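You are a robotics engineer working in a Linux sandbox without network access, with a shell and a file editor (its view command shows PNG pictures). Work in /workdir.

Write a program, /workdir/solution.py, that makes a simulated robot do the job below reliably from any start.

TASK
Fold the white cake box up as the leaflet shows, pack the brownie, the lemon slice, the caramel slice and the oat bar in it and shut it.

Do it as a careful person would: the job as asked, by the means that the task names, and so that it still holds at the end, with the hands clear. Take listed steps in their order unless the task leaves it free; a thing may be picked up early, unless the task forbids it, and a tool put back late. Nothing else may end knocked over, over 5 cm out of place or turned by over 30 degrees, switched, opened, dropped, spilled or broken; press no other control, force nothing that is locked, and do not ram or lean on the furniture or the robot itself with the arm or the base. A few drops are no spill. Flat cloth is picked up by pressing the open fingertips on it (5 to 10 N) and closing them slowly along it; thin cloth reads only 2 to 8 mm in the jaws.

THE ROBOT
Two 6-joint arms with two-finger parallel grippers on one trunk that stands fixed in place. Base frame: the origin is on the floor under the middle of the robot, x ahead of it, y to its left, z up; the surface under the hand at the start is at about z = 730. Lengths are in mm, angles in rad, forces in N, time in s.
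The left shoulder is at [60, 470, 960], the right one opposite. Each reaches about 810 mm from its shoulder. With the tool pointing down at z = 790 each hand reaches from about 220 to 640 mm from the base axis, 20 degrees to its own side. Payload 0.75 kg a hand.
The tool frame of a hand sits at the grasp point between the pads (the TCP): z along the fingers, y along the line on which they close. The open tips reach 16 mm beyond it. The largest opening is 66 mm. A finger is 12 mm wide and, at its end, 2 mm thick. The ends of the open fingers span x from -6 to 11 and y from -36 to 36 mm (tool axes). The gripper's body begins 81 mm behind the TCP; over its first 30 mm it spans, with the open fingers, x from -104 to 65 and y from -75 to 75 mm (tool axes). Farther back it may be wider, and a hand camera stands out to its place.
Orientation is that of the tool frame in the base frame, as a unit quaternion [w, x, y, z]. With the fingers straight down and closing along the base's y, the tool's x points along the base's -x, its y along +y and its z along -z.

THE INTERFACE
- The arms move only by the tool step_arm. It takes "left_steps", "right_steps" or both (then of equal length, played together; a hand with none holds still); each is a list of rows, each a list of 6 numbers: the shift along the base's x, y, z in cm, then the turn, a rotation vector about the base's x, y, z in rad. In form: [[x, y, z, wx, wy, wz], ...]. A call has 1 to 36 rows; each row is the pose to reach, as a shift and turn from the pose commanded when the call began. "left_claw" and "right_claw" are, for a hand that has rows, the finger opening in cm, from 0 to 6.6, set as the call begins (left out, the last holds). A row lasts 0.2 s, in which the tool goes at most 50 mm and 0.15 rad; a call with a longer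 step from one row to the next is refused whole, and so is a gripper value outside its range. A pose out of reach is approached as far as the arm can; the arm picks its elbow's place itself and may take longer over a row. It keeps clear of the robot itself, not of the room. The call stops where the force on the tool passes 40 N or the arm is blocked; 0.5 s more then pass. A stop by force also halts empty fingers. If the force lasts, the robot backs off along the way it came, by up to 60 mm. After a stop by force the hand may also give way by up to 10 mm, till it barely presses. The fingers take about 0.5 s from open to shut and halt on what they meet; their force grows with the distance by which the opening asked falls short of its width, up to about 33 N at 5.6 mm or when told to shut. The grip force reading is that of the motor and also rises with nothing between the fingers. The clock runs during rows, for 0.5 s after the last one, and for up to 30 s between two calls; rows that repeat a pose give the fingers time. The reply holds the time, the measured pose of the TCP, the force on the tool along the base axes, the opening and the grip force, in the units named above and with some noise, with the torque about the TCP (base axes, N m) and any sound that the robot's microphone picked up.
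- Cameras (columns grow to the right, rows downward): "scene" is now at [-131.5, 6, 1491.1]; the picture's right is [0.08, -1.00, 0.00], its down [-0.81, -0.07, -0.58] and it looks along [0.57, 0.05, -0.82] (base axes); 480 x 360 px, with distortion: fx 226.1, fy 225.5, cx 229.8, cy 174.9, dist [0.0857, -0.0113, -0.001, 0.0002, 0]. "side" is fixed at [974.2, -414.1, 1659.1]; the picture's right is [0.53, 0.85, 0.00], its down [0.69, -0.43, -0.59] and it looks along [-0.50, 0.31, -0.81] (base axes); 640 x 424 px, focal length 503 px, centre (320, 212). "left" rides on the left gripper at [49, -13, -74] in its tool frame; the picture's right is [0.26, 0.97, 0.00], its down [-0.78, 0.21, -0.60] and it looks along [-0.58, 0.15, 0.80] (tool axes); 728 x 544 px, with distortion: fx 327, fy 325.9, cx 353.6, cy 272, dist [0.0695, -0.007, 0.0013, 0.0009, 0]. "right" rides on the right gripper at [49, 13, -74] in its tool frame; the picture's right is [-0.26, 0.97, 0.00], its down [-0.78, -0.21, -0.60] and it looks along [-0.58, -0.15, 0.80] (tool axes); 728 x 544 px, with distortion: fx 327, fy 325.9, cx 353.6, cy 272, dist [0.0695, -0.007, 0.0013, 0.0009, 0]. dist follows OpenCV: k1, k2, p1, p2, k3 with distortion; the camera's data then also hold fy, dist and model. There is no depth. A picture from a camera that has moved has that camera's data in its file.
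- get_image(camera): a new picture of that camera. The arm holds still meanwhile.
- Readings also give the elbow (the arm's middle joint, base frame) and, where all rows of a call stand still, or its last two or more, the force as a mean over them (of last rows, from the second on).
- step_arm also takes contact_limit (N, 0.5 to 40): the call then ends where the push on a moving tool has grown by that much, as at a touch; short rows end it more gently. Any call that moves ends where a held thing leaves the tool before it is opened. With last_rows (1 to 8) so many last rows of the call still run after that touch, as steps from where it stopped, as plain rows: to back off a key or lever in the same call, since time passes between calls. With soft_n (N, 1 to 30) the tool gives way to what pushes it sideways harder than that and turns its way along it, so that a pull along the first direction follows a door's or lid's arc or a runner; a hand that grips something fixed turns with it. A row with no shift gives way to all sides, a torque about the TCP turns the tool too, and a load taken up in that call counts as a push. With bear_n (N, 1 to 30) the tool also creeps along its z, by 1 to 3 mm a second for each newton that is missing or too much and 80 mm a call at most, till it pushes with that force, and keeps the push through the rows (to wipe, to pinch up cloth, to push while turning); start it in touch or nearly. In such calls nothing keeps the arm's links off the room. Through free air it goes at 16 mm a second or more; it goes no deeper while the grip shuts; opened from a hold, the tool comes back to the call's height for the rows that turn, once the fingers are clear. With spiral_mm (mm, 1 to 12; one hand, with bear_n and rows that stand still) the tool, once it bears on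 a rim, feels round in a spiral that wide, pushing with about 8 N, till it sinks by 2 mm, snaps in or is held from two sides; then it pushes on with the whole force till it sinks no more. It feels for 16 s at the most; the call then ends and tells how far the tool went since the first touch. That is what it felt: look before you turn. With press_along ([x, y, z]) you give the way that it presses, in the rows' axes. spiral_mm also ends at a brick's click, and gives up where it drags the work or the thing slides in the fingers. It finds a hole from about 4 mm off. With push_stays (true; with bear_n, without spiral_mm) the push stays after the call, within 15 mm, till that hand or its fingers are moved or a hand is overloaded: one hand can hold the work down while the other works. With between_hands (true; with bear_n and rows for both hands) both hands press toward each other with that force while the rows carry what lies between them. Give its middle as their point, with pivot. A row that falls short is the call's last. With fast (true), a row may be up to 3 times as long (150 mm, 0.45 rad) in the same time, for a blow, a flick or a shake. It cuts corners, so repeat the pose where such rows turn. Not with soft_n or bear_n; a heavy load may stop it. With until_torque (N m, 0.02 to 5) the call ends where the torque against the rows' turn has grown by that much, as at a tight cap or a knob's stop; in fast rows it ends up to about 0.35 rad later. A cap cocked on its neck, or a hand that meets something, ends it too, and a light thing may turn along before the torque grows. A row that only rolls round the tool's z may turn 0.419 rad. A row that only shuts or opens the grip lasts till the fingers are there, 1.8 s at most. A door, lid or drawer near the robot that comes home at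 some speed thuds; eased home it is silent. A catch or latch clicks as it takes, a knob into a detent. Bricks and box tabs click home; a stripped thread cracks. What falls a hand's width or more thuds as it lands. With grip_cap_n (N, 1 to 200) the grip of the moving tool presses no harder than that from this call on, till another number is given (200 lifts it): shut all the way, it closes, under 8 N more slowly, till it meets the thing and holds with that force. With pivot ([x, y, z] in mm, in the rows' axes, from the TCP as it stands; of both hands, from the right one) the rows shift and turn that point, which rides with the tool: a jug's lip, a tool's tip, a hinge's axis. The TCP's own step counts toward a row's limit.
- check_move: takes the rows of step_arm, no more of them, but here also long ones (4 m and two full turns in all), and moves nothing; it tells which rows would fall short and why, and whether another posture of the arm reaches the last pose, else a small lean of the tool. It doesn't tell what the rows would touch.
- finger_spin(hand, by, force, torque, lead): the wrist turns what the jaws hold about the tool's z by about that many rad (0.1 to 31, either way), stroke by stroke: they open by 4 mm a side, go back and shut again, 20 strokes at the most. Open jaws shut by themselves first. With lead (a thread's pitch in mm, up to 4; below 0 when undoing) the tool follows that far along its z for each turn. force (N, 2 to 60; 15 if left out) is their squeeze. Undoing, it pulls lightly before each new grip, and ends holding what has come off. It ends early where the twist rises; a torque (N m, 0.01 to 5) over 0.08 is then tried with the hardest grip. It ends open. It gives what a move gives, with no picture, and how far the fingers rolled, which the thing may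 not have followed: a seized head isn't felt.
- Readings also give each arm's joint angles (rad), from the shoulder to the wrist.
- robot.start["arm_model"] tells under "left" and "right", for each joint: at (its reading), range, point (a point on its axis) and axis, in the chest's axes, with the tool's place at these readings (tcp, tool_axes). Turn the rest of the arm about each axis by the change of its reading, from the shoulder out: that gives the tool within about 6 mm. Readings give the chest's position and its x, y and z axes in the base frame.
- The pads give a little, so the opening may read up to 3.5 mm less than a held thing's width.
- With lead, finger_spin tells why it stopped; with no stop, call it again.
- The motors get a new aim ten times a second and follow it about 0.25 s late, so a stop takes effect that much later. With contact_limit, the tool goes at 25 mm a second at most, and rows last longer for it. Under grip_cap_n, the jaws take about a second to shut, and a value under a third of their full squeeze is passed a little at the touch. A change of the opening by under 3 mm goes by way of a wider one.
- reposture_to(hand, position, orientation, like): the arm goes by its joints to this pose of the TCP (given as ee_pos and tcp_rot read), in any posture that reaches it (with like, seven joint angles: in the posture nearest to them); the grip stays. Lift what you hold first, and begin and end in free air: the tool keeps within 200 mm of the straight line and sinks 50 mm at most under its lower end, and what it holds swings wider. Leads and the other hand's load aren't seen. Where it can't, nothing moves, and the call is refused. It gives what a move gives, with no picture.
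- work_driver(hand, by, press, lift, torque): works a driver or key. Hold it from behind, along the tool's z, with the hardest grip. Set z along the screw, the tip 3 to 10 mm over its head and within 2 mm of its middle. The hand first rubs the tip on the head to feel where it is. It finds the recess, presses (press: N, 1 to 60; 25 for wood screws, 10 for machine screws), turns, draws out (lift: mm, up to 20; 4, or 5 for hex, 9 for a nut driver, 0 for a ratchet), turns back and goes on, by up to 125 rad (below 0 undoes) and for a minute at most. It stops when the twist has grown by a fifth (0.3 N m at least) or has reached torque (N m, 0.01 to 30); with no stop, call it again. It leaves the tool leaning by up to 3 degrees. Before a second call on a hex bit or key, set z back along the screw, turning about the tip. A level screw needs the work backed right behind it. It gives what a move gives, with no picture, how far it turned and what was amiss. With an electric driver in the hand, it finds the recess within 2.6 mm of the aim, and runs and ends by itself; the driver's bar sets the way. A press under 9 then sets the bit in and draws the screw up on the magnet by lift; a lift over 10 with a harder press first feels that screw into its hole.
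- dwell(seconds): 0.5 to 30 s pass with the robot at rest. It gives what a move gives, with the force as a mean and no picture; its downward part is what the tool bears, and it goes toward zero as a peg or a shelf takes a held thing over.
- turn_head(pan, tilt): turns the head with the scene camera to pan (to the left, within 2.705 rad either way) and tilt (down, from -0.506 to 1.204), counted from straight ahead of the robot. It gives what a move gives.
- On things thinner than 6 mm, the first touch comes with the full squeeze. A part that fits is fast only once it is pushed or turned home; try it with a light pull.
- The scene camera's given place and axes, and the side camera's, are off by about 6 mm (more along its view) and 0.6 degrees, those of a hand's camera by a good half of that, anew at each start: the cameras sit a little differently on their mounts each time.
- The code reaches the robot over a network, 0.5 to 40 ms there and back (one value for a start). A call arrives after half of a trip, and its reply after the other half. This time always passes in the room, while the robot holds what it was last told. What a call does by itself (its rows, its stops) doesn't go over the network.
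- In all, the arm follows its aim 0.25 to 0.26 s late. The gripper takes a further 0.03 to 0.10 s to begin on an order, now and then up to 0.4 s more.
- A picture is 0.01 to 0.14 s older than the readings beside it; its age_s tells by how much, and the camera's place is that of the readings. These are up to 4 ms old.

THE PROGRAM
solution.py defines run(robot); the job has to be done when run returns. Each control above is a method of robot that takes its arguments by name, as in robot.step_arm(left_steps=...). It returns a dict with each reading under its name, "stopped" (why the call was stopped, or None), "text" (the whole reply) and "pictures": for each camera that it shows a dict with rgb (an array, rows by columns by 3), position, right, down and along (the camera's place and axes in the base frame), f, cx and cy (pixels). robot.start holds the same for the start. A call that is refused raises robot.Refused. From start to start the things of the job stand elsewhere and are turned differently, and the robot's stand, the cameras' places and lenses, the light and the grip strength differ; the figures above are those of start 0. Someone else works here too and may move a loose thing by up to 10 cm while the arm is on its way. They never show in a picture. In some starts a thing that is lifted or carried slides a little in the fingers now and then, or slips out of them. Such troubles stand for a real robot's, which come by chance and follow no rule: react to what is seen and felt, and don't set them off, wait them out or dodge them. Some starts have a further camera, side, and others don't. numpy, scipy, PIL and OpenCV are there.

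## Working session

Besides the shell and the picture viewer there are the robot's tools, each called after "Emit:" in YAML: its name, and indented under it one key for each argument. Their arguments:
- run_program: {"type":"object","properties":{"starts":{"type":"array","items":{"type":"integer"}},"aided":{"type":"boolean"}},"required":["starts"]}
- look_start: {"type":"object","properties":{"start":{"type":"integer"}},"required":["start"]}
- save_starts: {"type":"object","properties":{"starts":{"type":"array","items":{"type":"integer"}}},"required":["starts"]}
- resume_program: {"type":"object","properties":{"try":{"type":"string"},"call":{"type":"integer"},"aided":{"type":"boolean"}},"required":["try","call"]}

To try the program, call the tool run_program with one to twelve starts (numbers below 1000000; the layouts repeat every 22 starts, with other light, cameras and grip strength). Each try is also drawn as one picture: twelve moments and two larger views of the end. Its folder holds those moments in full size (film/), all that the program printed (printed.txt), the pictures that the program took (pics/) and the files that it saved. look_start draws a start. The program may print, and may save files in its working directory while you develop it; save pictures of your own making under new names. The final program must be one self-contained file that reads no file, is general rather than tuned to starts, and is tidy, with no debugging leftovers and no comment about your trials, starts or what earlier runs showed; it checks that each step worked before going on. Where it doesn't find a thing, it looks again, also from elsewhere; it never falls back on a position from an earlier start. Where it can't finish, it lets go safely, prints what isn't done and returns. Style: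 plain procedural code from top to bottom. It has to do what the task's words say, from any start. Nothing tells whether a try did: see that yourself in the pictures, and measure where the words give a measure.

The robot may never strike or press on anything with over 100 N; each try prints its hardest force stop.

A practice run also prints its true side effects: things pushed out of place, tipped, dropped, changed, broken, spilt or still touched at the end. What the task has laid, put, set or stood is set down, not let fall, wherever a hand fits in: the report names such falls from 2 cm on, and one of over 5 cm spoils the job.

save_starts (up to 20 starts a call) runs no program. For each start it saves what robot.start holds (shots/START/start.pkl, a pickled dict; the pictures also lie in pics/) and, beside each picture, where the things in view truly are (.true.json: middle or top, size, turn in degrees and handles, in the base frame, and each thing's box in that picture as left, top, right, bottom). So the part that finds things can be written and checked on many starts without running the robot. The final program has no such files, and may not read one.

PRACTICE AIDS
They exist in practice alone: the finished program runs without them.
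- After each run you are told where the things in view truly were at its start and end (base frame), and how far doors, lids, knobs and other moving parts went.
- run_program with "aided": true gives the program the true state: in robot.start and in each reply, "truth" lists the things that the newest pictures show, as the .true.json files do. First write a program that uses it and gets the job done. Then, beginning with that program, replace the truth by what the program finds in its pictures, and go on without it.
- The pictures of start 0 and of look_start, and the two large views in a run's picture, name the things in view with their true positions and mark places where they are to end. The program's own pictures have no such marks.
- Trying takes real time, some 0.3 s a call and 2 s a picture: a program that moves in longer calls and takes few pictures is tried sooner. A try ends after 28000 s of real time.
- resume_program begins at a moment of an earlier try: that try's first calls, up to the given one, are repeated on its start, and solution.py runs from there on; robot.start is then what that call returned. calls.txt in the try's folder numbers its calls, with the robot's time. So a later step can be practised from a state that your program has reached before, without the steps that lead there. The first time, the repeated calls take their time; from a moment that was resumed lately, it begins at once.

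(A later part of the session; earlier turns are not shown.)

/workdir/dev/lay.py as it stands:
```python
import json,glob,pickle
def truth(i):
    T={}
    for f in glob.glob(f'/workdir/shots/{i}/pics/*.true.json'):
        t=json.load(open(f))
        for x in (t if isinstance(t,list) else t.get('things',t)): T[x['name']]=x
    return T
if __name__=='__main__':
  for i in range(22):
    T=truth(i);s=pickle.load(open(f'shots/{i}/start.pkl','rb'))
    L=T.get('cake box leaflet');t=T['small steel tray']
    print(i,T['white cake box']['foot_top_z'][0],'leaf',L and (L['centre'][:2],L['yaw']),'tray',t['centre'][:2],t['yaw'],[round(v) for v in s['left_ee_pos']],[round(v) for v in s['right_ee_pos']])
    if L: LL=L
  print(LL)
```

```bash
cd /workdir && cat src/f_fold.py
```

```text
# ---------------------------------------------------------------- folding

# The panels that are simply folded up: where the right hand looks from, where along the crease it
# lifts the edge and where it folds, the angle that should stay, the angle to fold to, and the force.
FOLDS = {"near wall": ((-112, -70, 75), -70, -55, 86, 150, 7),
         "far wall": ((112, -70, 75), -70, -55, 86, 150, 12),
         "near wing": ((-107, -235, 75), -235, -205, 91, 157, 7),
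         "far wing": ((107, -235, 75), -235, -205, 91, 157, 7),
         "flap": ((-35, -275, 115), 0, 0, 52, 100, 5)}

# Ways to pinch a flat panel: how far inside the crease it is pinned, how far the other fingertip dips, and the squeeze.
PINCHES = ((2, 2.6, 20), (6, 3.3, 16), (6, 2.9, 14))

# Where and how the left fingers bear on the top of the finished front wall.
ON_FRONT = vec(0, 76, 54), tool_frame(-90, 50, 90)


def hinge(name, station):
    """A point so far along a panel's crease, the way and length that the flat panel leads off, and how to turn the jaws."""
    crease, out = PANELS[INDEX[name]][2:4]
    across, along = (-EX, EY) if out[0] else (EY, EX)
    crease, out = vec(*crease, 0) + along * station, vec(*out, 0)
    steps = np.arange(0, 60, 0.25)
    return crease, out, steps[PLAN[blank_cell(crease + np.outer(steps, out))] == INDEX[name]].max(), across


def prise(robot, name, station, turn):
    """Lifts the edge of a panel off the table with the right hand.

    One fingertip pins the card beside the crease, the other closes on the panel's edge,
    and the hand tips over the first one. The pinch is varied from turn to turn.
    """
    def pose(lean, opening, force=0, height=0, inward=0, leverage=1):
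        point, tool, push = at(pin + height * EZ, pointing(out * np.tan(lean * DEG) - EZ, across),
                               -force * EZ - inward * out, -(out @ across) * opening / 2)
        return point, tool, push * vec(1, 1, 1, leverage, leverage, leverage)

    crease, out, length, across = hinge(name, station)
    inside, dip, squeeze = PINCHES[(turn + int(out.sum() > 0)) % len(PINCHES)]
    pin, span = crease + BOARD * EZ - inside * out, length * np.cos(angle(name) * DEG) + inside - 1
    level, wide = -dip / span / DEG, min(span + 9, 66)
    force = np.interp(stretch("right", *pose(0, span)[:2]), (270, 420), (17, 22))
    travel(robot, {"right": pose(level, wide, 0, 8)}, 60, {"right": wide})
    move(robot, {"right": [pose(level, wide), pose(level, wide, 10, leverage=0), pose(level, wide, force, leverage=0.4)]}, 3)
    move(robot, {"right": [pose(level, span, force, 0, 2, 0.4)] * 6}, 4, {"right": span - 13}, grip_cap_n=13)
    move(robot, {"right": [pose(lean, span, force + 3, 0, 4) for lean in (0, 3)]}, 8)
    move(robot, {"right": [pose(lean, span, np.interp(lean, (24, 40), (force + 3, 14)), 0, np.interp(lean, (24, 40), (4, 3)))
                           for lean in np.r_[4:12:2, 12:24, 24:41:2]]}, 8, grip_cap_n=squeeze)
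    robot.dwell(seconds=2)
    move(robot, {"right": [pose(40, span, 0, 4)]}, claws={"right": span + 2})
    move(robot, {"right": [pose(40, 66, 0, 6), pose(level, 66, 0, 30)]}, 30, {"right": 66}, grip_cap_n=200)


def sweep(robot, name, station, end, force):
    """Folds a lifted panel over to the angle end with the inside of a right finger and holds it there to set."""
    def pose(fold, gap=0, load=1):
        along, face = (out * np.cos(a * DEG) + EZ * np.sin(a * DEG) for a in (fold, fold + 90))
        point = crease + BOARD / 2 * (EZ - face) + length * along - 11 * (EZ if fold < 90 else along) + gap * out
        tool = pointing(out * np.tan(np.interp(fold, (40, 90), (-10, 0)) * DEG) + EY * np.tan(slant * DEG) - EZ, across)
        push = (face * np.interp(fold, (start, min(start + 20, end - 13), end - 12, end), (0, 5, 5, force))
                - along * np.interp(fold, (35, 60), (5, 0)))
        return at(np.maximum(point, (-np.inf, -np.inf, 3)), tool, load * push, (out @ across) * 33)

    crease, out, length, across = hinge(name, station)
    start, slant = min(angle(name), 80), 20 * (name == "far wall")
    beside = pose(start, 6, 0)
    travel(robot, {"right": (beside[0] + 30 * EZ, beside[1])}, claws={"right": 66})
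    move(robot, {"right": [beside] + [pose(fold) for fold in np.r_[start, np.linspace(start, end, 28)]]}, 8)
    robot.dwell(seconds=10)
    clear = pose(min(90, end - 20), 10, 0)
    move(robot, {"right": [pose(fold, 0, 0) for fold in (150, 130, 110, 90) if fold < end] + [clear, raised(clear, 75)]}, 15)


def fold_panel(robot, name, place, holder):
    """Folds a wall, a wing or the flap up until it stays there; the left hand holds the box as holder says."""
    eye, lift_at, fold_at, wanted, end, force = FOLDS[name]
    moved = {name: (0, 130), **{panel[0]: (-45, 5) for panel in PANELS if panel[1] == name}}
    swept_from = -90
    for turn in range(16):
        look(robot, "right", at(eye, slanted(0, 0, hinge(name, lift_at)[3])), moved)
        if abs(angle(name) - swept_from) < 5 and swept_from < 45:
            look_round(robot, moved)
        if angle(name) >= wanted:
            return
        if not lies_at(place, 25):
            bring_box(robot, place, 12)
        elif not attempt(robot, hold, "left", *holder):
            look_round(robot, moved)
        elif angle(name) < max(14, min(swept_from + 3, 25)):
            attempt(robot, prise, name, lift_at, turn)
        elif attempt(robot, sweep, name, fold_at, end, force):
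            swept_from, end, force, wanted = angle(name), end + 1, min(force + 4, 15), wanted - 1
    raise GiveUp("the " + name + " is not folded up")


def fold_walls(robot):
    for side in ("far", "near"):
        bring_box(robot, place_for(side), 12)
        fold_panel(robot, side + " wall", place_for(side), (vec(0, 100, BOARD), tool_frame(-70, 40, 0), 18))
        rise(robot, 90)


def push_ear(robot, side, pusher, start, end):
    """Folds the ear on a hand's side from the angle start to end and holds it there, while the other hand holds the wall."""
    def pose(hand, outward, onward, height=30):
        lean = 48 if (hand, side) == ("left", "far") else 45
        return at((SIDES[side] * (101.6 + outward), SIGN[hand] * (83 + onward), height),
                  slanted(0, -SIGN[hand] * lean, SIGN[hand] * EX))

    holder, grip = ("left", -20) if pusher == "right" else ("right", -55)
    outside, opening = np.clip(16 - start, 24, 38), 3 + 37 * np.tan((180 - end) * DEG)
    travel(robot, {holder: pose(holder, 0, grip, 80), pusher: pose(pusher, outside, 28, 80)}, 100, {holder: 50, pusher: 0})
    move(robot, {holder: [pose(holder, 0, grip, 25)]}, 12)
    move(robot, {holder: [pose(holder, 0, grip, 25)] * 3}, claws={holder: 0}, grip_cap_n=200)
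    move(robot, {pusher: [pose(pusher, outside, 28), pose(pusher, -20, 28), pose(pusher, -32, 15)]}, 8)
    move(robot, {pusher: [pose(pusher, -20, 15)] + [pose(pusher, -7, onward) for onward in (15, 0, -10, -20, -33)]},
         15, {pusher: 52})
    move(robot, {pusher: [pose(pusher, BOARD / 2 - opening / 2, -33)] * 2}, 15, {pusher: opening})
    robot.dwell(seconds=10)
    move(robot, {pusher: [pose(pusher, -12, onward) for onward in (-33, -20, -10, 0, 10)] + [pose(pusher, -12, 22, 80)]},
         8, {pusher: 52})
    move(robot, {holder: [pose(holder, 0, grip, 25)] * 2 + [pose(holder, 0, grip, 80)]}, 15, {holder: 40})


def fold_ears(robot):
    """Folds the four ears in until they stay nearly square."""
    places = {"near": place_for("near"), "far": vec(352, lane(), 4 * DEG)}
    for side, (pusher, ear) in itertools.product(SIDES, (("right", " back ear"), ("left", " front ear"))):
        for end in (148, 150, 152, 154):
            if angle(side + ear) < 72:
                bring_box(robot, places[side], 12)
                attempt(robot, push_ear, side, pusher, angle(side + ear), end)
                travel(robot, {"left": aside()})
                look(robot, "right", at((SIDES[side] * 65, -75, 95), slanted(0, 0, -EX)),
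                     {side + " wall": (70, 110), side + ear: (-45, 120)})
        if angle(side + ear) < 72:
            raise GiveUp("the " + side + ear + " is not folded in")


def hold_base(robot):
    hold(robot, "right", vec(20, -40, BOARD), tool_frame(70, 35, -90), 13)


def crease_front(robot):
    """Takes the end of the front wall in the left hand, creases it upright and then lifts the wall by it."""
    def pose(wall, slope, push=0, back=0, way=0):
        ray, along, off = (vec(0, np.cos(a * DEG), np.sin(a * DEG)) for a in (wall, slope, way))
        return at(vec(-55, 86.6, BOARD / 2) + 58 * ray + 22 * along + back * off, pointing(-along, EY), push * EZ)

    lies = angle("front") + angle("top") + angle("inner")
    start = max(angle("front"), 5), np.clip(lies, 50, 92)
    hold_base(robot)
    travel(robot, {"left": pose(*start, 0, 35, lies)}, 70, {"left": 60})
    move(robot, {"left": [pose(*start)]}, 6)
    move(robot, {"left": [pose(*start)] * 5}, claws={"left": 0}, grip_cap_n=200)
    for first, last in (((*start, -5), (0, 92, -5)), ((0, 92, 4), (48, 92, 4))):
        move(robot, {"left": [pose(*stage) for stage in np.linspace(first, last, 12)]})
        robot.dwell(seconds=10)
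    move(robot, {"left": [pose(27, 78)]}, 4)
    move(robot, {"left": [pose(27, 78)] * 3 + [pose(27, 78, 0, 55, 80)]}, 10, {"left": 66})


def roll_front(robot):
    """Stands the front wall up with one left finger; then the other strokes its end down over the ears."""
    def pose(y, z, slant, sideways=0, opening=66, force=0):
        return at((-56, y, z), slanted(sideways, -slant, EY), -force * EZ, opening / 2)

    start, bend = angle("front") * DEG, angle("top") + angle("inner")
    y, z = 97 + 58 * np.cos(start), max(58 * np.sin(start) - 9, 3)
    overhang, high = max(52 * np.cos(start + bend * DEG), 0), np.interp(bend, (58, 80), (50, 45))
    travel(robot, {"left": pose(y + overhang, z + 30, 47)}, headroom(), {"left": 66})
    move(robot, {"left": [pose(y, z, 47), pose(y - 18, z, 47)] + [
        pose(88 + high * np.cos(fold), high * np.sin(fold), 45)
        for fold in np.linspace(np.arctan2(z, y - 106), np.pi / 2, 10)]}, 8)
    move(robot, {"left": [pose(88, high, slant) for slant in (50, 55, 60, 65, 70)] + [pose(89, 33, 70)]}, 6)
    move(robot, {"left": [pose(88, 45, 70, 0, 34)] * 2}, claws={"left": 34})
    move(robot, {"left": [pose(88, 44, 45, 0, 34), pose(88, 37, 25, 15, 34), pose(88, 28, 3, 20, 34)]}, 3)
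    move(robot, {"left": [pose(88, 28, 3, 20, 20)]}, 10, {"left": 20})
    move(robot, {"left": [pose(88, 15, 3, 20, 20, 6)]}, 3)


def tabs_clicked():
    return " ".join(SOUNDS).count("click") >= 2


def lock_front(robot):
    """Doubles the front wall over and pinches it with the left hand; the right presses its tabs into the slots."""
    def press(height, force=0):
        return at((84, 82, height), tool_frame(120, 10, 0), -force * EZ)

    pinch = at((-56, 83.2, 15), slanted(20, 0, EY), -5 * EZ)
    hold_base(robot)
    roll_front(robot)
    move(robot, {"left": [pinch] * 5}, claws={"left": 0}, grip_cap_n=200)
    travel(robot, {"right": press(66)}, 80, {"right": 14})
    move(robot, {"right": [press(56, force) for force in (0, 10, 10, 18, 18)]}, 3)
    move(robot, {"left": [pinch] * 5}, claws={"left": 0}, grip_cap_n=5)
    for force in range(22, 41, 3):
        move(robot, {"right": [press(55, force)] * 4})
        felt = ARM["right"]["force"][2]
        if felt > 35 or force > 27 and (felt > 32 or tabs_clicked()):
            break
    move(robot, {"left": [pinch] * 8}, claws={"left": 66}, grip_cap_n=200)
    move(robot, {"left": [at(point, slanted(20, 0, EY)) for point in ((-56, 83, 15), (-76, 83, 70), (-100, 130, 110))]}, 15)
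    rise(robot, 100, ["right"])


def hold_front(robot):
    hold(robot, "left", *ON_FRONT, 13)


def seat_front(robot):
    """Presses the locked front wall fully home."""
    hold_front(robot)
    for force in range(20, 33, 3):
        move(robot, {"left": [at(*ON_FRONT, -force * EZ)] * 4})
        if force + ARM["left"]["force"][2] > 55:
            break
    rise(robot, 130, ["left"])


def fold_front(robot):
    """Raises the front wall and rolls it over until both tabs have clicked into their slots."""
    moved = {"front": (0, 96), "top": (0, 96), "inner": (0, 130)}
    SOUNDS.clear()
    for turn in range(20):
        if angle("front") + angle("top") + angle("inner") < 12:
            bring_box(robot, vec(352, lane(), 4 * DEG), 15)
            travel(robot, {"left": aside()})
            attempt(robot, prise, "inner", -15, turn)
            look(robot, "right", at((-40, 150, 90), slanted(0, 14, EY)), {"inner": (0, 40)})
            continue
        if angle("front") < 12 or angle("top") + angle("inner") < 35:
            bring_box(robot, vec(352, max(lane(), -160), 4 * DEG), 15)
            attempt(robot, crease_front)
        else:
            bring_box(robot, vec(365, -138, 3 * DEG), 12)
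            attempt(robot, lock_front)
        if tabs_clicked():
            expect({"front": 89.5, "top": 86, "inner": 93.5, "near front ear": 90, "far front ear": 90})
            LOCKED.extend(family(["top", "near front ear", "far front ear"]))
            moved = {"front": (40, 90)}
        travel(robot, {"right": at((60, -150, 100), slanted(0, 25, EY))}, 100)
        look(robot, "left", at((-60, 135, 125), slanted(0, -18, EY)), moved)
        if LOCKED and angle("front") > 80:
            expect({"front": 89.5})
            LOCKED.append(INDEX["front"])
            attempt(robot, seat_front)
            return
    raise GiveUp("the front wall's tabs are not locked")


def raise_lid(robot):
    """Pinches both wings square, and raises the back wall and the lid by the near one."""
    def pose(x, fold, height=0):
        along, face = (vec(0, -np.cos(a * DEG), np.sin(a * DEG)) for a in (fold, fold + 90))
        return at(vec(x, -86.5, BOARD / 2) + 150 * along + (22 + height) * face, slanted(0, 25 - 0.65 * fold, -EX))

    start = max(angle("back"), 0)
    hold_front(robot)
    for x in (96.5, -96.5):
        move(robot, {"right": [raised(ARM["right"]["aim"], headroom()), pose(x, start, 50), pose(x, start)]},
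             claws={"right": 40})
        move(robot, {"right": [pose(x, start)] * 8}, claws={"right": 0}, grip_cap_n=14)
        if x < 0:
            move(robot, {"right": [pose(x, fold) for fold in np.linspace(start, 85, 18)]})
            robot.dwell(seconds=10)
        move(robot, {"right": [ARM["right"]["aim"]] * 3}, claws={"right": 30}, grip_cap_n=200)
    rise(robot, 250, ["right"])


def fold_lid(robot):
    """Folds the lid's wings and flap in."""
    travel(robot, {hand: parked(hand) for hand in HANDS}, 130)
    tray = find_tray(take(robot, "scene"))
    ROOM["tray"] = ROOM["tray"] if tray is None else tray
    place, holder = beside_tray() + vec(26, -8, 0), (vec(-20, -55, BOARD), tool_frame(-70, 38, 90), 18)
    bring_box(robot, place, 10)
    for name in ("near wing", "far wing", "flap"):
        fold_panel(robot, name, place, holder)


def fold_back(robot):
    """Raises the back wall with the lid."""
    bring_box(robot, beside_tray(), 10)
    for _ in range(3):
        attempt(robot, raise_lid)
        expect({"near wing": 90, "far wing": 90})
        look(robot, "right", at((-40, -190, 250), slanted(0, 0, EY)), {"back": (0, 90)})
        if angle("back") > 14:
            return
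    raise GiveUp("the back wall is not raised")
```

```bash
cd /workdir && cat src/b_see.py; cat dev/rp.py dev/lib.py
```

```text
# ---------------------------------------------------------------- the cameras

# How far the scene camera is shifted and turned from where it is said to be.
SCENE_ERROR = np.zeros(6)


def stated_pose(picture):
    axes = np.transpose([picture["right"], picture["down"], picture["along"]])
    return np.array(picture["position"], float), Rotation.from_matrix(axes).as_matrix()


def seat_cameras(start):
    """Notes where each hand's camera is said to sit on its tool."""
    for hand in HANDS:
        position, axes = stated_pose(start["pictures"][hand])
        point, tool = forward(hand, ARM[hand]["q"])
        ARM[hand]["seat"] = tool.T @ (position - point), tool.T @ axes


def view_of(camera, picture):
    """A picture with its camera's true pose, how much card each pixel shows and what the hands hide."""
    position, axes = stated_pose(picture)
    rgb = gaussian_filter(np.asarray(picture["rgb"], np.float32), (0.7, 0.7, 0))
    view = {"camera": camera, "rgb": rgb, "position": position, "axes": axes,
            "focal": vec(picture["f"], picture.get("fy", picture["f"])),
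            "centre": vec(picture["cx"], picture["cy"]), "dist": picture.get("dist", np.zeros(5))}
    if camera in HANDS:
        view["seat"] = ARM[camera]["seat"]
        tool = axes @ view["seat"][1].T
        view["q"] = inverse(camera, position - tool @ view["seat"][0], tool)
        view["position"], view["axes"] = camera_pose(view, ARM[camera]["offset"], ARM[camera]["mount"])
    else:
        view = nudged(view, SCENE_ERROR)
    light = rgb.max(axis=2) / np.percentile(rgb.max(axis=2), 97)
    blueness = rgb[..., 2] / (rgb[..., 0] + 1)
    wooden = (abs(blueness - 0.53) < 0.14) & (abs(rgb[..., 1] / (rgb[..., 0] + 1) - 0.78) < 0.1) & (light > 0.4)
    view["wood"] = np.median(np.vstack([rgb[wooden], (80, 64, 44)]), axis=0)
    wood = view["wood"][2] / view["wood"][0]
    card = rgb[..., 2] - wood * rgb[..., 0]
    view["card"] = card / ((1 - wood) * np.percentile(rgb[..., 1], 97))
    view["grey"] = np.clip((blueness / wood - 1.2) / 0.5, 0, 1)
    size = 9 if camera in HANDS else 3
    dark = cv2.morphologyEx((light < 0.3).astype(np.uint8), cv2.MORPH_OPEN, np.ones((size, size)))
    view["hidden"] = cv2.dilate(dark, np.ones((size, size)))
    return view


def take(robot, camera):
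    return view_of(camera, robot.get_image(camera=camera)["pictures"][camera])


def camera_pose(view, offset, mount):
    point, tool = forward(view["camera"], view["q"] + offset)
    return point + tool @ (view["seat"][0] + mount[:3]), tool @ rot(mount[3:]) @ view["seat"][1]


def nudged(view, change):
    return dict(view, position=view["position"] + change[:3], axes=rot(change[3:]) @ view["axes"])


def project(view, points):
    """The pixels at which points show; those behind the camera fall far outside the picture."""
    local = (points - view["position"]) @ view["axes"]
    flat = np.clip(local[..., :2] / np.maximum(local[..., 2:], 1e-3), -1.7, 1.7)
    x, y = flat[..., 0], flat[..., 1]
    k1, k2, p1, p2, k3 = view["dist"]
    r = x * x + y * y
    gain = 1 + r * (k1 + r * (k2 + r * k3))
    return view["centre"] + view["focal"] * np.stack([x * gain + 2 * p1 * x * y + p2 * (r + 2 * x * x),
                                                      y * gain + p1 * (r + 2 * y * y) + 2 * p2 * x * y], -1)


def sample(image, pixels, outside=0.0):
    return map_coordinates(image, [pixels[..., 1], pixels[..., 0]], order=1, cval=outside)


def settle(residuals, state, rounds=1):
    """Least squares by Gauss-Newton steps; gives the new state and its covariance."""
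    for _ in range(rounds):
        now = residuals(state)
        slope = np.array([residuals(state + step) - now for step in np.eye(len(state)) * 1e-3]).T * 1e3
        covariance = np.linalg.inv(slope.T @ slope)
        state = state - covariance @ slope.T @ now
    return state, covariance


# ---------------------------------------------------------------- the box's shape

# The box's frame has its origin under the middle of the base, x across the side walls and
# y toward the front wall. Each panel: its name, the panel that it hinges on, a point on that
# crease, the way that it leads off from the crease, and its outline in the flat blank.
BOARD = 2.8
SIDES = {"near": -1.0, "far": 1.0}


def both_halves(*half):
    return list(half) + [(-x, y) for x, y in half[::-1]]


PANELS = [
    ("base", None, (0, 0), (0, 1), both_halves((101.6, -86.5), (101.6, 86.6))),
    ("front", "base", (0, 86.6), (0, 1), both_halves((103.5, 86.6), (103.5, 137.8))),
    ("top", "front", (0, 137.8), (0, 1), both_halves((99.7, 137.8), (99.3, 144.5))),
    ("inner", "top", (0, 144.5), (0, 1),
     both_halves((99.3, 144.5), (96.3, 193.3), (73.7, 193.3), (72, 196), (40, 196), (38.3, 193.3))),
    ("back", "base", (0, -86.5), (0, -1), both_halves((101.8, -137.6), (101.8, -86.5))),
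    ("lid", "back", (0, -137.6), (0, -1), both_halves((98.3, -301.3), (98.3, -137.6))),
    ("flap", "lid", (0, -301.3), (0, -1), both_halves((81, -344.5), (92.3, -301.3)))]
for side, way in SIDES.items():
    PANELS += [(side + name, parent, (way * x, y), (way * out_x, out_y), [(way * u, v) for u, v in outline][::int(way)])
               for name, parent, (x, y), (out_x, out_y), outline in (
        (" wall", "base", (101.6, 0), (1, 0), [(101.6, -83.2), (152.8, -83.2), (152.8, 83.2), (101.6, 83.2)]),
        (" front ear", side + " wall", (0, 83.2), (0, 1),
         [(105.3, 83.2), (150.8, 83.2), (150.8, 123), (141, 142.7), (105.3, 142.7)]),
        (" back ear", side + " wall", (0, -83.2), (0, -1),
         [(105.3, -142), (141, -142), (150.8, -121.7), (150.8, -83.2), (105.3, -83.2)]),
        (" wing", "lid", (97.1, 0), (1, 0), [(98.3, -294), (140.3, -278.3), (140.3, -191.5), (132, -176),
                                             (123.5, -162), (115, -152), (107, -147), (98.3, -144.3)]))]
SLOTS = [[(x, 77), (x, 81.7), (x + 36.5, 81.7), (x + 36.5, 77)] for x in (-74.5, 38)]
INDEX = {panel[0]: index for index, panel in enumerate(PANELS)}

# The box as last seen: the angle of each panel to the one it hinges on, then its x and y.
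# The base's angle is the box's turn on the table.
BOX = np.zeros(len(PANELS) + 2)

# The panels that the tabs hold at their angles.
LOCKED = []


def blank_cell(points):
    """The row and column of the blank's plan in which flat points lie."""
    cells = np.clip(np.nan_to_num(points[..., :2]) * 4 + 1440.5, 0, 2399).astype(int)
    return cells[..., 1], cells[..., 0]


def draw_blank():
    """A plan that tells the panel at each place of the blank, and points along all the panels' edges."""
    plan = np.full((2400, 2400), -1, np.int16)
    outlines = [(index, index, np.array(panel[4], float)) for index, panel in enumerate(PANELS)]
    edges = []
    for index, fill, outline in outlines + [(0, -1, np.array(slot, float)) for slot in SLOTS]:
        cv2.fillPoly(plan, [np.int32(np.transpose(blank_cell(outline)[::-1]))], fill)
        for a, b in zip(outline, np.roll(outline, -1, axis=0)):
            count, along = int(np.linalg.norm(b - a) / 5), unit(b - a)
            edges += [(index, *(a + (b - a) * (i + 0.5) / count), BOARD / 2, along[1], -along[0], 0)
                      for i in range(count)]
    edges = np.array(edges)
    owner, points, normals = edges[:, 0].astype(int), edges[:, 1:4], edges[:, 4:]
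    return plan, owner, points, normals, plan[blank_cell(points + 0.8 * normals)] < 0


PLAN, EDGE_OWNER, EDGE_POINT, EDGE_NORMAL, EDGE_IS_CUT = draw_blank()

# The edges that the locked front wall hides: those of its inside, of its ears and of the slots.
EDGE_IS_TUCKED = (np.isin(EDGE_OWNER, [INDEX[name] for name in ("inner", "near front ear", "far front ear")])
                  | (EDGE_OWNER == 0) & (abs(EDGE_POINT[:, 1] - 79.4) < 3))


def panel_frames(box):
    """The turn and the shift that take each panel from the flat blank to the room."""
    turns, shifts = [rot_z(box[0])], [vec(box[-2], box[-1], TABLE)]
    for angle, (_, parent, crease, out, _) in zip(box[1:], PANELS[1:]):
        turn, crease = turns[INDEX[parent]], vec(*crease, BOARD / 2)
        turns.append(turn @ rot(vec(out[1], -out[0], 0) * angle))
        shifts.append(shifts[INDEX[parent]] + (turn - turns[-1]) @ crease)
    return np.array(turns), np.array(shifts)


def first_hit(frames, origin, targets):
    """At what share of the way from origin to each target a ray first meets the card."""
    turns, shifts = frames
    start = np.einsum("pji,pj->pi", turns, origin - shifts)[:, None]
    rays = (targets - origin) @ turns + 1e-9
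    share = (BOARD / 2 - start[..., 2]) / rays[..., 2]
    met = PLAN[blank_cell(start + rays * share[..., None])] == np.arange(len(PANELS))[:, None]
    return np.where(met & (share > 0), share, np.inf).min(axis=0)


def placed(frames, owner, points):
    return np.einsum("nij,nj->ni", frames[0][owner], points) + frames[1][owner]


def family(names):
    """The panels of these names and all that hang on them."""
    members = [INDEX[name] for name in names]
    for name, parent, *_ in PANELS[1:]:
        if INDEX[parent] in members:
            members.append(INDEX[name])
    return members


# ---------------------------------------------------------------- seeing the box

def match_edges(view, box, reach, panels):
    """Seeks the edges at which the card's white should end, within reach pixels of their places.

    Gives their panels and flat points, the pixels found, the way across each edge, how far off
    and how plain it is there, and its weight.
    """
    frames, eye = panel_frames(box), view["position"]
    chosen = np.isin(EDGE_OWNER, panels) & ~(EDGE_IS_TUCKED & bool(LOCKED))
    owner, flat, out = EDGE_OWNER[chosen], EDGE_POINT[chosen], EDGE_NORMAL[chosen]
    sight = np.einsum("pji,pj->pi", frames[0], eye - frames[1])[owner] - flat
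    sight /= np.linalg.norm(sight, axis=1, keepdims=True)
    flat = flat + np.sign(sight[:, 2:]) * EZ * BOARD / 2
    points = placed(frames, owner, flat)
    pixels = project(view, points)
    along = project(view, placed(frames, owner, flat + np.cross(out, EZ))) - pixels + 1e-9
    length = np.linalg.norm(along, axis=1)
    across = along[:, ::-1] * vec(1, -1) / length[:, None]
    width = np.sum(across * (project(view, placed(frames, owner, flat + out)) - pixels), axis=1)
    across *= np.sign(width)[:, None]
    beyond = placed(frames, owner, flat + out * np.where(EDGE_IS_CUT[chosen], 1, 4 / (abs(sight[:, 2]) + 0.05))[:, None])
    rimmed = EDGE_IS_CUT[chosen] & (np.sum(sight * out, axis=1) > 0.15)
    shown = ((sample(view["hidden"], pixels, 1) == 0) & (abs(width) > 0.08) & (first_hit(frames, eye, points) > 1)
             & (rimmed | np.isinf(first_hit(frames, eye, beyond))))
    pixels, across = pixels[shown], across[shown]
    steps = np.arange(-reach - 1.5, reach + 1.6, 0.5)
    line = pixels[:, None] + across[:, None] * steps[:, None]
    card = sample(view["card"], line)
    drop = (card[:, :-4] - card[:, 4:]) * (sample(view["hidden"], line[:, 4:], 1) == 0)
    peaks = (drop[:, 1:-1] >= drop[:, :-2]) & (drop[:, 1:-1] >= drop[:, 2:])
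    best = 1 + np.argmax(peaks * np.tanh(drop[:, 1:-1] / 0.2) * (1 - 0.5 * (steps[3:-3] / reach) ** 2), axis=1)
    before, at, after = (drop[np.arange(len(best)), best + i] for i in (-1, 0, 1))
    off = steps[best + 2] + 0.25 * np.clip((before - after) / np.minimum(before - 2 * at + after, -1e-6), -2, 2)
    return {"owner": owner[shown], "flat": flat[shown], "pixel": pixels + across * off[:, None], "across": across,
            "off": off, "plain": np.clip((at - 0.04) / 0.1, 0, 1), "weight": np.minimum(length[shown], 1.0)}


def support(views, box, panels, reach=2.0):
    """How many of the panels' edges that should show do show, and how many should."""
    matches = [match_edges(view, box, reach, panels) for view in views]
    return (sum(m["weight"] @ (m["plain"] * np.maximum(0, 1 - 0.5 * (m["off"] / reach) ** 2)) for m in matches),
            sum(m["weight"].sum() for m in matches) + 1e-6)


def fit_edges(views, box, box_spread, camera_spread, reaches, panels):
    """Fits the box and the cameras' poses to the edges, each within about its spread.

    Gives the box, how uncertain its values still are, and the changes of the cameras.
    """
    spread = np.r_[box_spread, np.tile(camera_spread, len(views))]
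    free = np.flatnonzero(spread)

    def unpack(state):
        change = np.zeros(len(spread))
        change[free] = state * spread[free]
        return box + change[:len(box)], change[len(box):].reshape(-1, 6)

    def residuals(state):
        guess, changes = unpack(state)
        frames = panel_frames(guess)
        return np.concatenate([state] + [
            np.sum((project(nudged(view, change), placed(frames, m["owner"], m["flat"])) - m["pixel"]) * m["across"], axis=1)
            for view, change, m in zip(views, changes, matches)])

    state = np.zeros(len(free))
    for reach in reaches:
        guess, changes = unpack(state)
        matches = [match_edges(nudged(view, change), guess, reach, panels) for view, change in zip(views, changes)]
        trust = np.concatenate([m["plain"] * m["weight"] for m in matches])
        for scale in (reach / 2, reach / 4):
            misses = residuals(state)[len(free):]
            weights = np.r_[np.ones(len(free)), np.sqrt(trust / (scale**2 + misses**2))]
            state, covariance = settle(lambda values: weights * residuals(values), state)
    doubt = unpack(np.sqrt(np.diag(covariance)))[0] - box
    return unpack(state)[0], doubt, unpack(state)[1]


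ALL_PANELS = list(range(len(PANELS)))
CAMERA_PLAY = vec(0.4, 0.4, 0.4, 0.002, 0.002, 0.002)


def box_spread(shift, fold):
    return np.r_[shift / 200, np.where(np.isin(ALL_PANELS[1:], LOCKED), 0, fold * DEG), shift, shift]


def surprise(box, expected):
    """A small cost for angles that aren't as expected; it decides where the edges don't."""
    return 4 * np.minimum(abs(box - expected)[:-2], 0.3).sum()


def seek_angles(views, box, moved):
    """A few unlike boxes with the moved panels at the angles that show best, sought from the base outward."""
    best = unlike = [(0, box)]
    for index, (name, (low, high)) in enumerate(moved.items()):
        panels = np.setdiff1d(family([name]), family(list(moved)[index + 1:]))
        trials, unlike = [], []
        for (score, guess), fold in itertools.product(best, np.arange(low, high + 1, 2) * DEG):
            trial = np.where(np.arange(len(box)) == INDEX[name], fold, guess)
            gain = np.dot(support(views, trial, panels, 4.0), (1, -0.35)) - surprise(trial, guess)
            trials.append((score + gain, trial))
        trials.sort(key=lambda trial: -trial[0])
        for score, trial in trials:
            if len(unlike) < 3 and all(abs(trial - other).max() > 11 * DEG for _, other in unlike):
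                unlike.append((score, trial))
        best = trials[:6] + unlike[1:]
    return [guess for _, guess in unlike]


def track(views, boxes, moved):
    """The box as the views show it, sought near these boxes.

    The panels that were worked on are given in moved, each with its least and greatest angle.
    """
    still = np.setdiff1d(ALL_PANELS, family(moved))
    fits = []
    for box, reaches in itertools.product(boxes, ((5, 3), (24, 16, 10, 6, 3))):
        start = fit_edges(views, box, box_spread(reaches[0] / 3, 2), CAMERA_PLAY * 0, reaches, still)[0]
        for guess in seek_angles(views, start, moved):
            guess, doubt, changes = fit_edges(views, guess, box_spread(3, 3), CAMERA_PLAY, (7, 4, 3), ALL_PANELS)
            seen = [nudged(view, change) for view, change in zip(views, changes)]
            shown, due = support(seen, guess, ALL_PANELS)
            fits.append((shown - 0.35 * due - surprise(guess, box), guess, doubt, seen))
    return max(fits, key=lambda fit: fit[0])[1:]


# The table as a grid of cells, and a patch of such cells round the origin.
CELL = 4.0
GRID = np.dstack(np.meshgrid(np.arange(0, 1000, CELL), np.arange(-800, 800, CELL), TABLE, indexing="ij"))
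PATCH = np.dstack(np.meshgrid(np.arange(-95, 96) * CELL, np.arange(-95, 96) * CELL, 0, indexing="ij"))


def seek_shape(view, shapes):
    """Where one of these patches best matches something pale with wood round it: how well, which, and where."""
    pixels = project(view, GRID)
    table = np.float32((2 * sample(view["grey"], pixels) - 1) * (sample(view["hidden"], pixels, 1) == 0))
    found = []
    for index, shape in enumerate(np.float32(shapes)):
        pattern = 2.2 * shape - cv2.erode(shape, np.ones((9, 9))) - cv2.dilate(shape, np.ones((9, 9)))
        pattern /= np.where(pattern > 0, pattern[pattern > 0].sum(), -pattern[pattern < 0].sum())
        scores = cv2.filter2D(table, -1, pattern / 2, borderType=cv2.BORDER_CONSTANT)
        found.append((scores.max(), index, GRID.reshape(-1, 3)[scores.argmax(), :2]))
    return max(found)


def covered(view, box, cells):
    """Which of these cells the box hides from the camera."""
    return np.isfinite(first_hit(panel_frames(box), view["position"], cells.reshape(-1, 3))).reshape(cells.shape[:2])


def find_box(view, box, turns):
    """Seeks the box all over the table, at each of these turns; None if it doesn't show."""
    score, index, place = seek_shape(view, [covered(view, np.r_[turn, box[1:]], PATCH + vec(*box[-2:], TABLE))
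                                            for turn in turns])
    guess = np.r_[turns[index], box[1:-2], place]
    guess = fit_edges([view], guess, box_spread(10, 0), CAMERA_PLAY * 0, (4, 3, 2), ALL_PANELS)[0]
    return guess if score > 0.3 and np.divide(*support([view], guess, ALL_PANELS)) > 0.5 else None


def find_tray(view):
    """The corners of the tray, known by its pale floor round a row of four cakes; None if it doesn't show."""
    turns = np.arange(0, 180, 4) * DEG
    shapes = []
    for turn in turns:
        along, across, _ = np.moveaxis(abs(PATCH @ rot_z(turn)), 2, 0)
        shapes.append((along < 150) & (across < 62) & ((across > 30) | (abs(along % 72 - 36) > 18)))
    score, index, place = seek_shape(view, shapes)
    corners = np.array([(150, 62, 0), (-150, 62, 0), (-150, -62, 0), (150, -62, 0)]) @ rot_z(-turns[index])
    return corners[:, :2] + place if score > 0.35 else None


def free_depth(view, box, tray):
    """How far ahead the table is free, in front of the robot and to its right."""
    pixels = project(view, GRID)
    known = cv2.fillPoly(np.uint8(covered(view, box, GRID)), [np.int32((tray - GRID[0, 0, :2])[:, ::-1] / CELL)], 1)
    taken = np.uint8((sample(view["grey"], pixels, 1) > 0.5) & (cv2.dilate(known, np.ones((9, 9))) == 0))
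    taken = cv2.morphologyEx(taken, cv2.MORPH_OPEN, np.ones((5, 5))) > 0
    x, y = GRID[..., 0], GRID[..., 1]
    return x[taken & (x > 480) & (y > -480) & (y < 120)].min(initial=900)


import sys;sys.path.insert(0,'dev')
from lib import *
import lib
def pic(f):
    d=json.load(open(f[:-3]+'json'));d['rgb']=np.array(Image.open(f).convert('RGB'));return d
def recal(run,start):
    s=pickle.load(open(f'shots/{start}/start.pkl','rb'));read(s);seat_cameras(s)
    F=[f for f in sorted(glob.glob(run+'/pics/*.png')) if '/000_' not in f]
    class R:
        def turn_head(_,**k): return s
        def get_image(_,camera):
            f=F.pop(0);assert camera in f,(f,camera);return {'pictures':{camera:pic(f)}}
    lib.travel=lambda *a,**k:None
    n={h:sum(h in f for f in F[:[i for i,f in enumerate(F) if 'scene' in f][1]]) for h in HANDS}
    lib.viewpoints=lambda h,c:[0]*n[h]
    calibrate(R());return F
if __name__=='__main__':
    F=recal('runs/182_start1017',1017)
    pickle.dump(dict(ARM=ARM,BOX=BOX,SCENE_ERROR=SCENE_ERROR,ROOM=ROOM),open('/tmp/s1017.pkl','wb'))
import glob,pickle,json,time,sys
for f in sorted(glob.glob('/workdir/src/*.py')): exec(compile(open(f).read(),f,'exec'))
from u import load,sheet
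from lay import truth
from PIL import Image
np.set_printoptions(precision=1,suppress=True,linewidth=200)
def overlay(view,box,S=1):
    v=np.clip(view['rgb']*235/np.percentile(view['rgb'],99.5),0,255).astype(np.uint8).copy()
    m=match_edges(view,box,2.,ALL_PANELS)
    for p,o,a,g in zip(m['pixel'],m['off'],m['across'],m['plain']):
        cv2.circle(v,tuple(int(round(z)) for z in p-a*o),S,(0,160,255) if g>.5 and abs(o)<1.5 else (255,0,0),-1)
    return v
def restore(r):
    for h in HANDS: ARM[h].update(r['ARM'][h])
    BOX[:]=r['BOX'];SCENE_ERROR[:]=r['SCENE_ERROR'];ROOM.update(r['ROOM']);LOCKED[:]=r.get('LOCKED',[])
def recs(run):
    R=pickle.load(open(run+'/rec.pkl','rb'));F=[f for f in sorted(glob.glob(run+'/pics/*.png'),key=lambda x:int(x.split('/')[-1].split('_')[0])) if '/000_' not in f]
    for c in('left','right','scene','side'):
        Q=[r for r in R if r['cam']==c]
        for r,f in zip(Q,[f for f in F if f.endswith(c+'.png')][-len(Q):]): r['file']=f
    return R
def vw(r): return view_of(r['cam'],dict(r['pic'],rgb=np.array(Image.open(r['file']).convert('RGB'))))
def cake_sets():
    for i in range(22):
        s=pickle.load(open(f'shots/{i}/start.pkl','rb'));T=truth(i);SCENE_ERROR[:]=0;BOX[:]=0
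        BOX[0]=(T['white cake box']['yaw']+180)*DEG;BOX[-2:]=T['white cake box']['centre'][:2]
        v=view_of('scene',s['pictures']['scene']);yield f's{i}',nudged(v,fit_edges([v], BOX, BOX * 0, 2 * MOUNT_SPREAD, (10, 6, 3, 2), ALL_PANELS)[2][0]),T
    for i in(11,13):
        s=pickle.load(open(f'shots/{i}/start.pkl','rb'));read(s);seat_cameras(s);C=pickle.load(open(f'dev/005_start{i}.pkl','rb'))
        for h in HANDS: ARM[h]['offset'],ARM[h]['mount']=C[h]
        for k,(h,p,R,r,c) in enumerate(pickle.load(open(f'runs/005_start{i}/cal.pkl','rb'))): yield f'c{i}_{k}',view_of(h,c),truth(i)
    R=recs('runs/060_start113');restore(R[-1])
    for r in R: yield f"r{r['n']}",vw(r),r['truth']

def cakebox(im,v,name,pose,col,foot=CAKE_FLOOR):
    s=CAKES[name][0];P=np.array([(1,1),(-1,1),(-1,-1),(1,-1)])*s[:2]/2
    for z in(0,s[2]): cv2.polylines(im,[np.int32(project(v,np.c_[P,[z]*4]@rot_z(-pose[2])+vec(*pose[:2],foot)))],True,col,1)
def bright(v): return np.clip(v['rgb']*235/np.percentile(v['rgb'],99.5),0,255).astype(np.uint8).copy()
def topview(v,t,z,S=4):
    g=np.dstack(np.meshgrid(np.arange(-45,45,1/S),-np.arange(-40,40,1/S),0))@rot_z(-t['yaw']*DEG)+vec(*t['centre'][:2],z)
    px=np.float32(project(v,g));im=cv2.remap(np.uint8(np.clip(255*(v['rgb']/np.percentile(v['rgb'],99))**.6,0,255)),px[...,0],px[...,1],cv2.INTER_LINEAR)
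    a,b=t['size'][:2];cv2.rectangle(im,(int((45-a/2)*S),int((40-b/2)*S)),(int((45+a/2)*S),int((40+b/2)*S)),(0,255,0),1);return im
```

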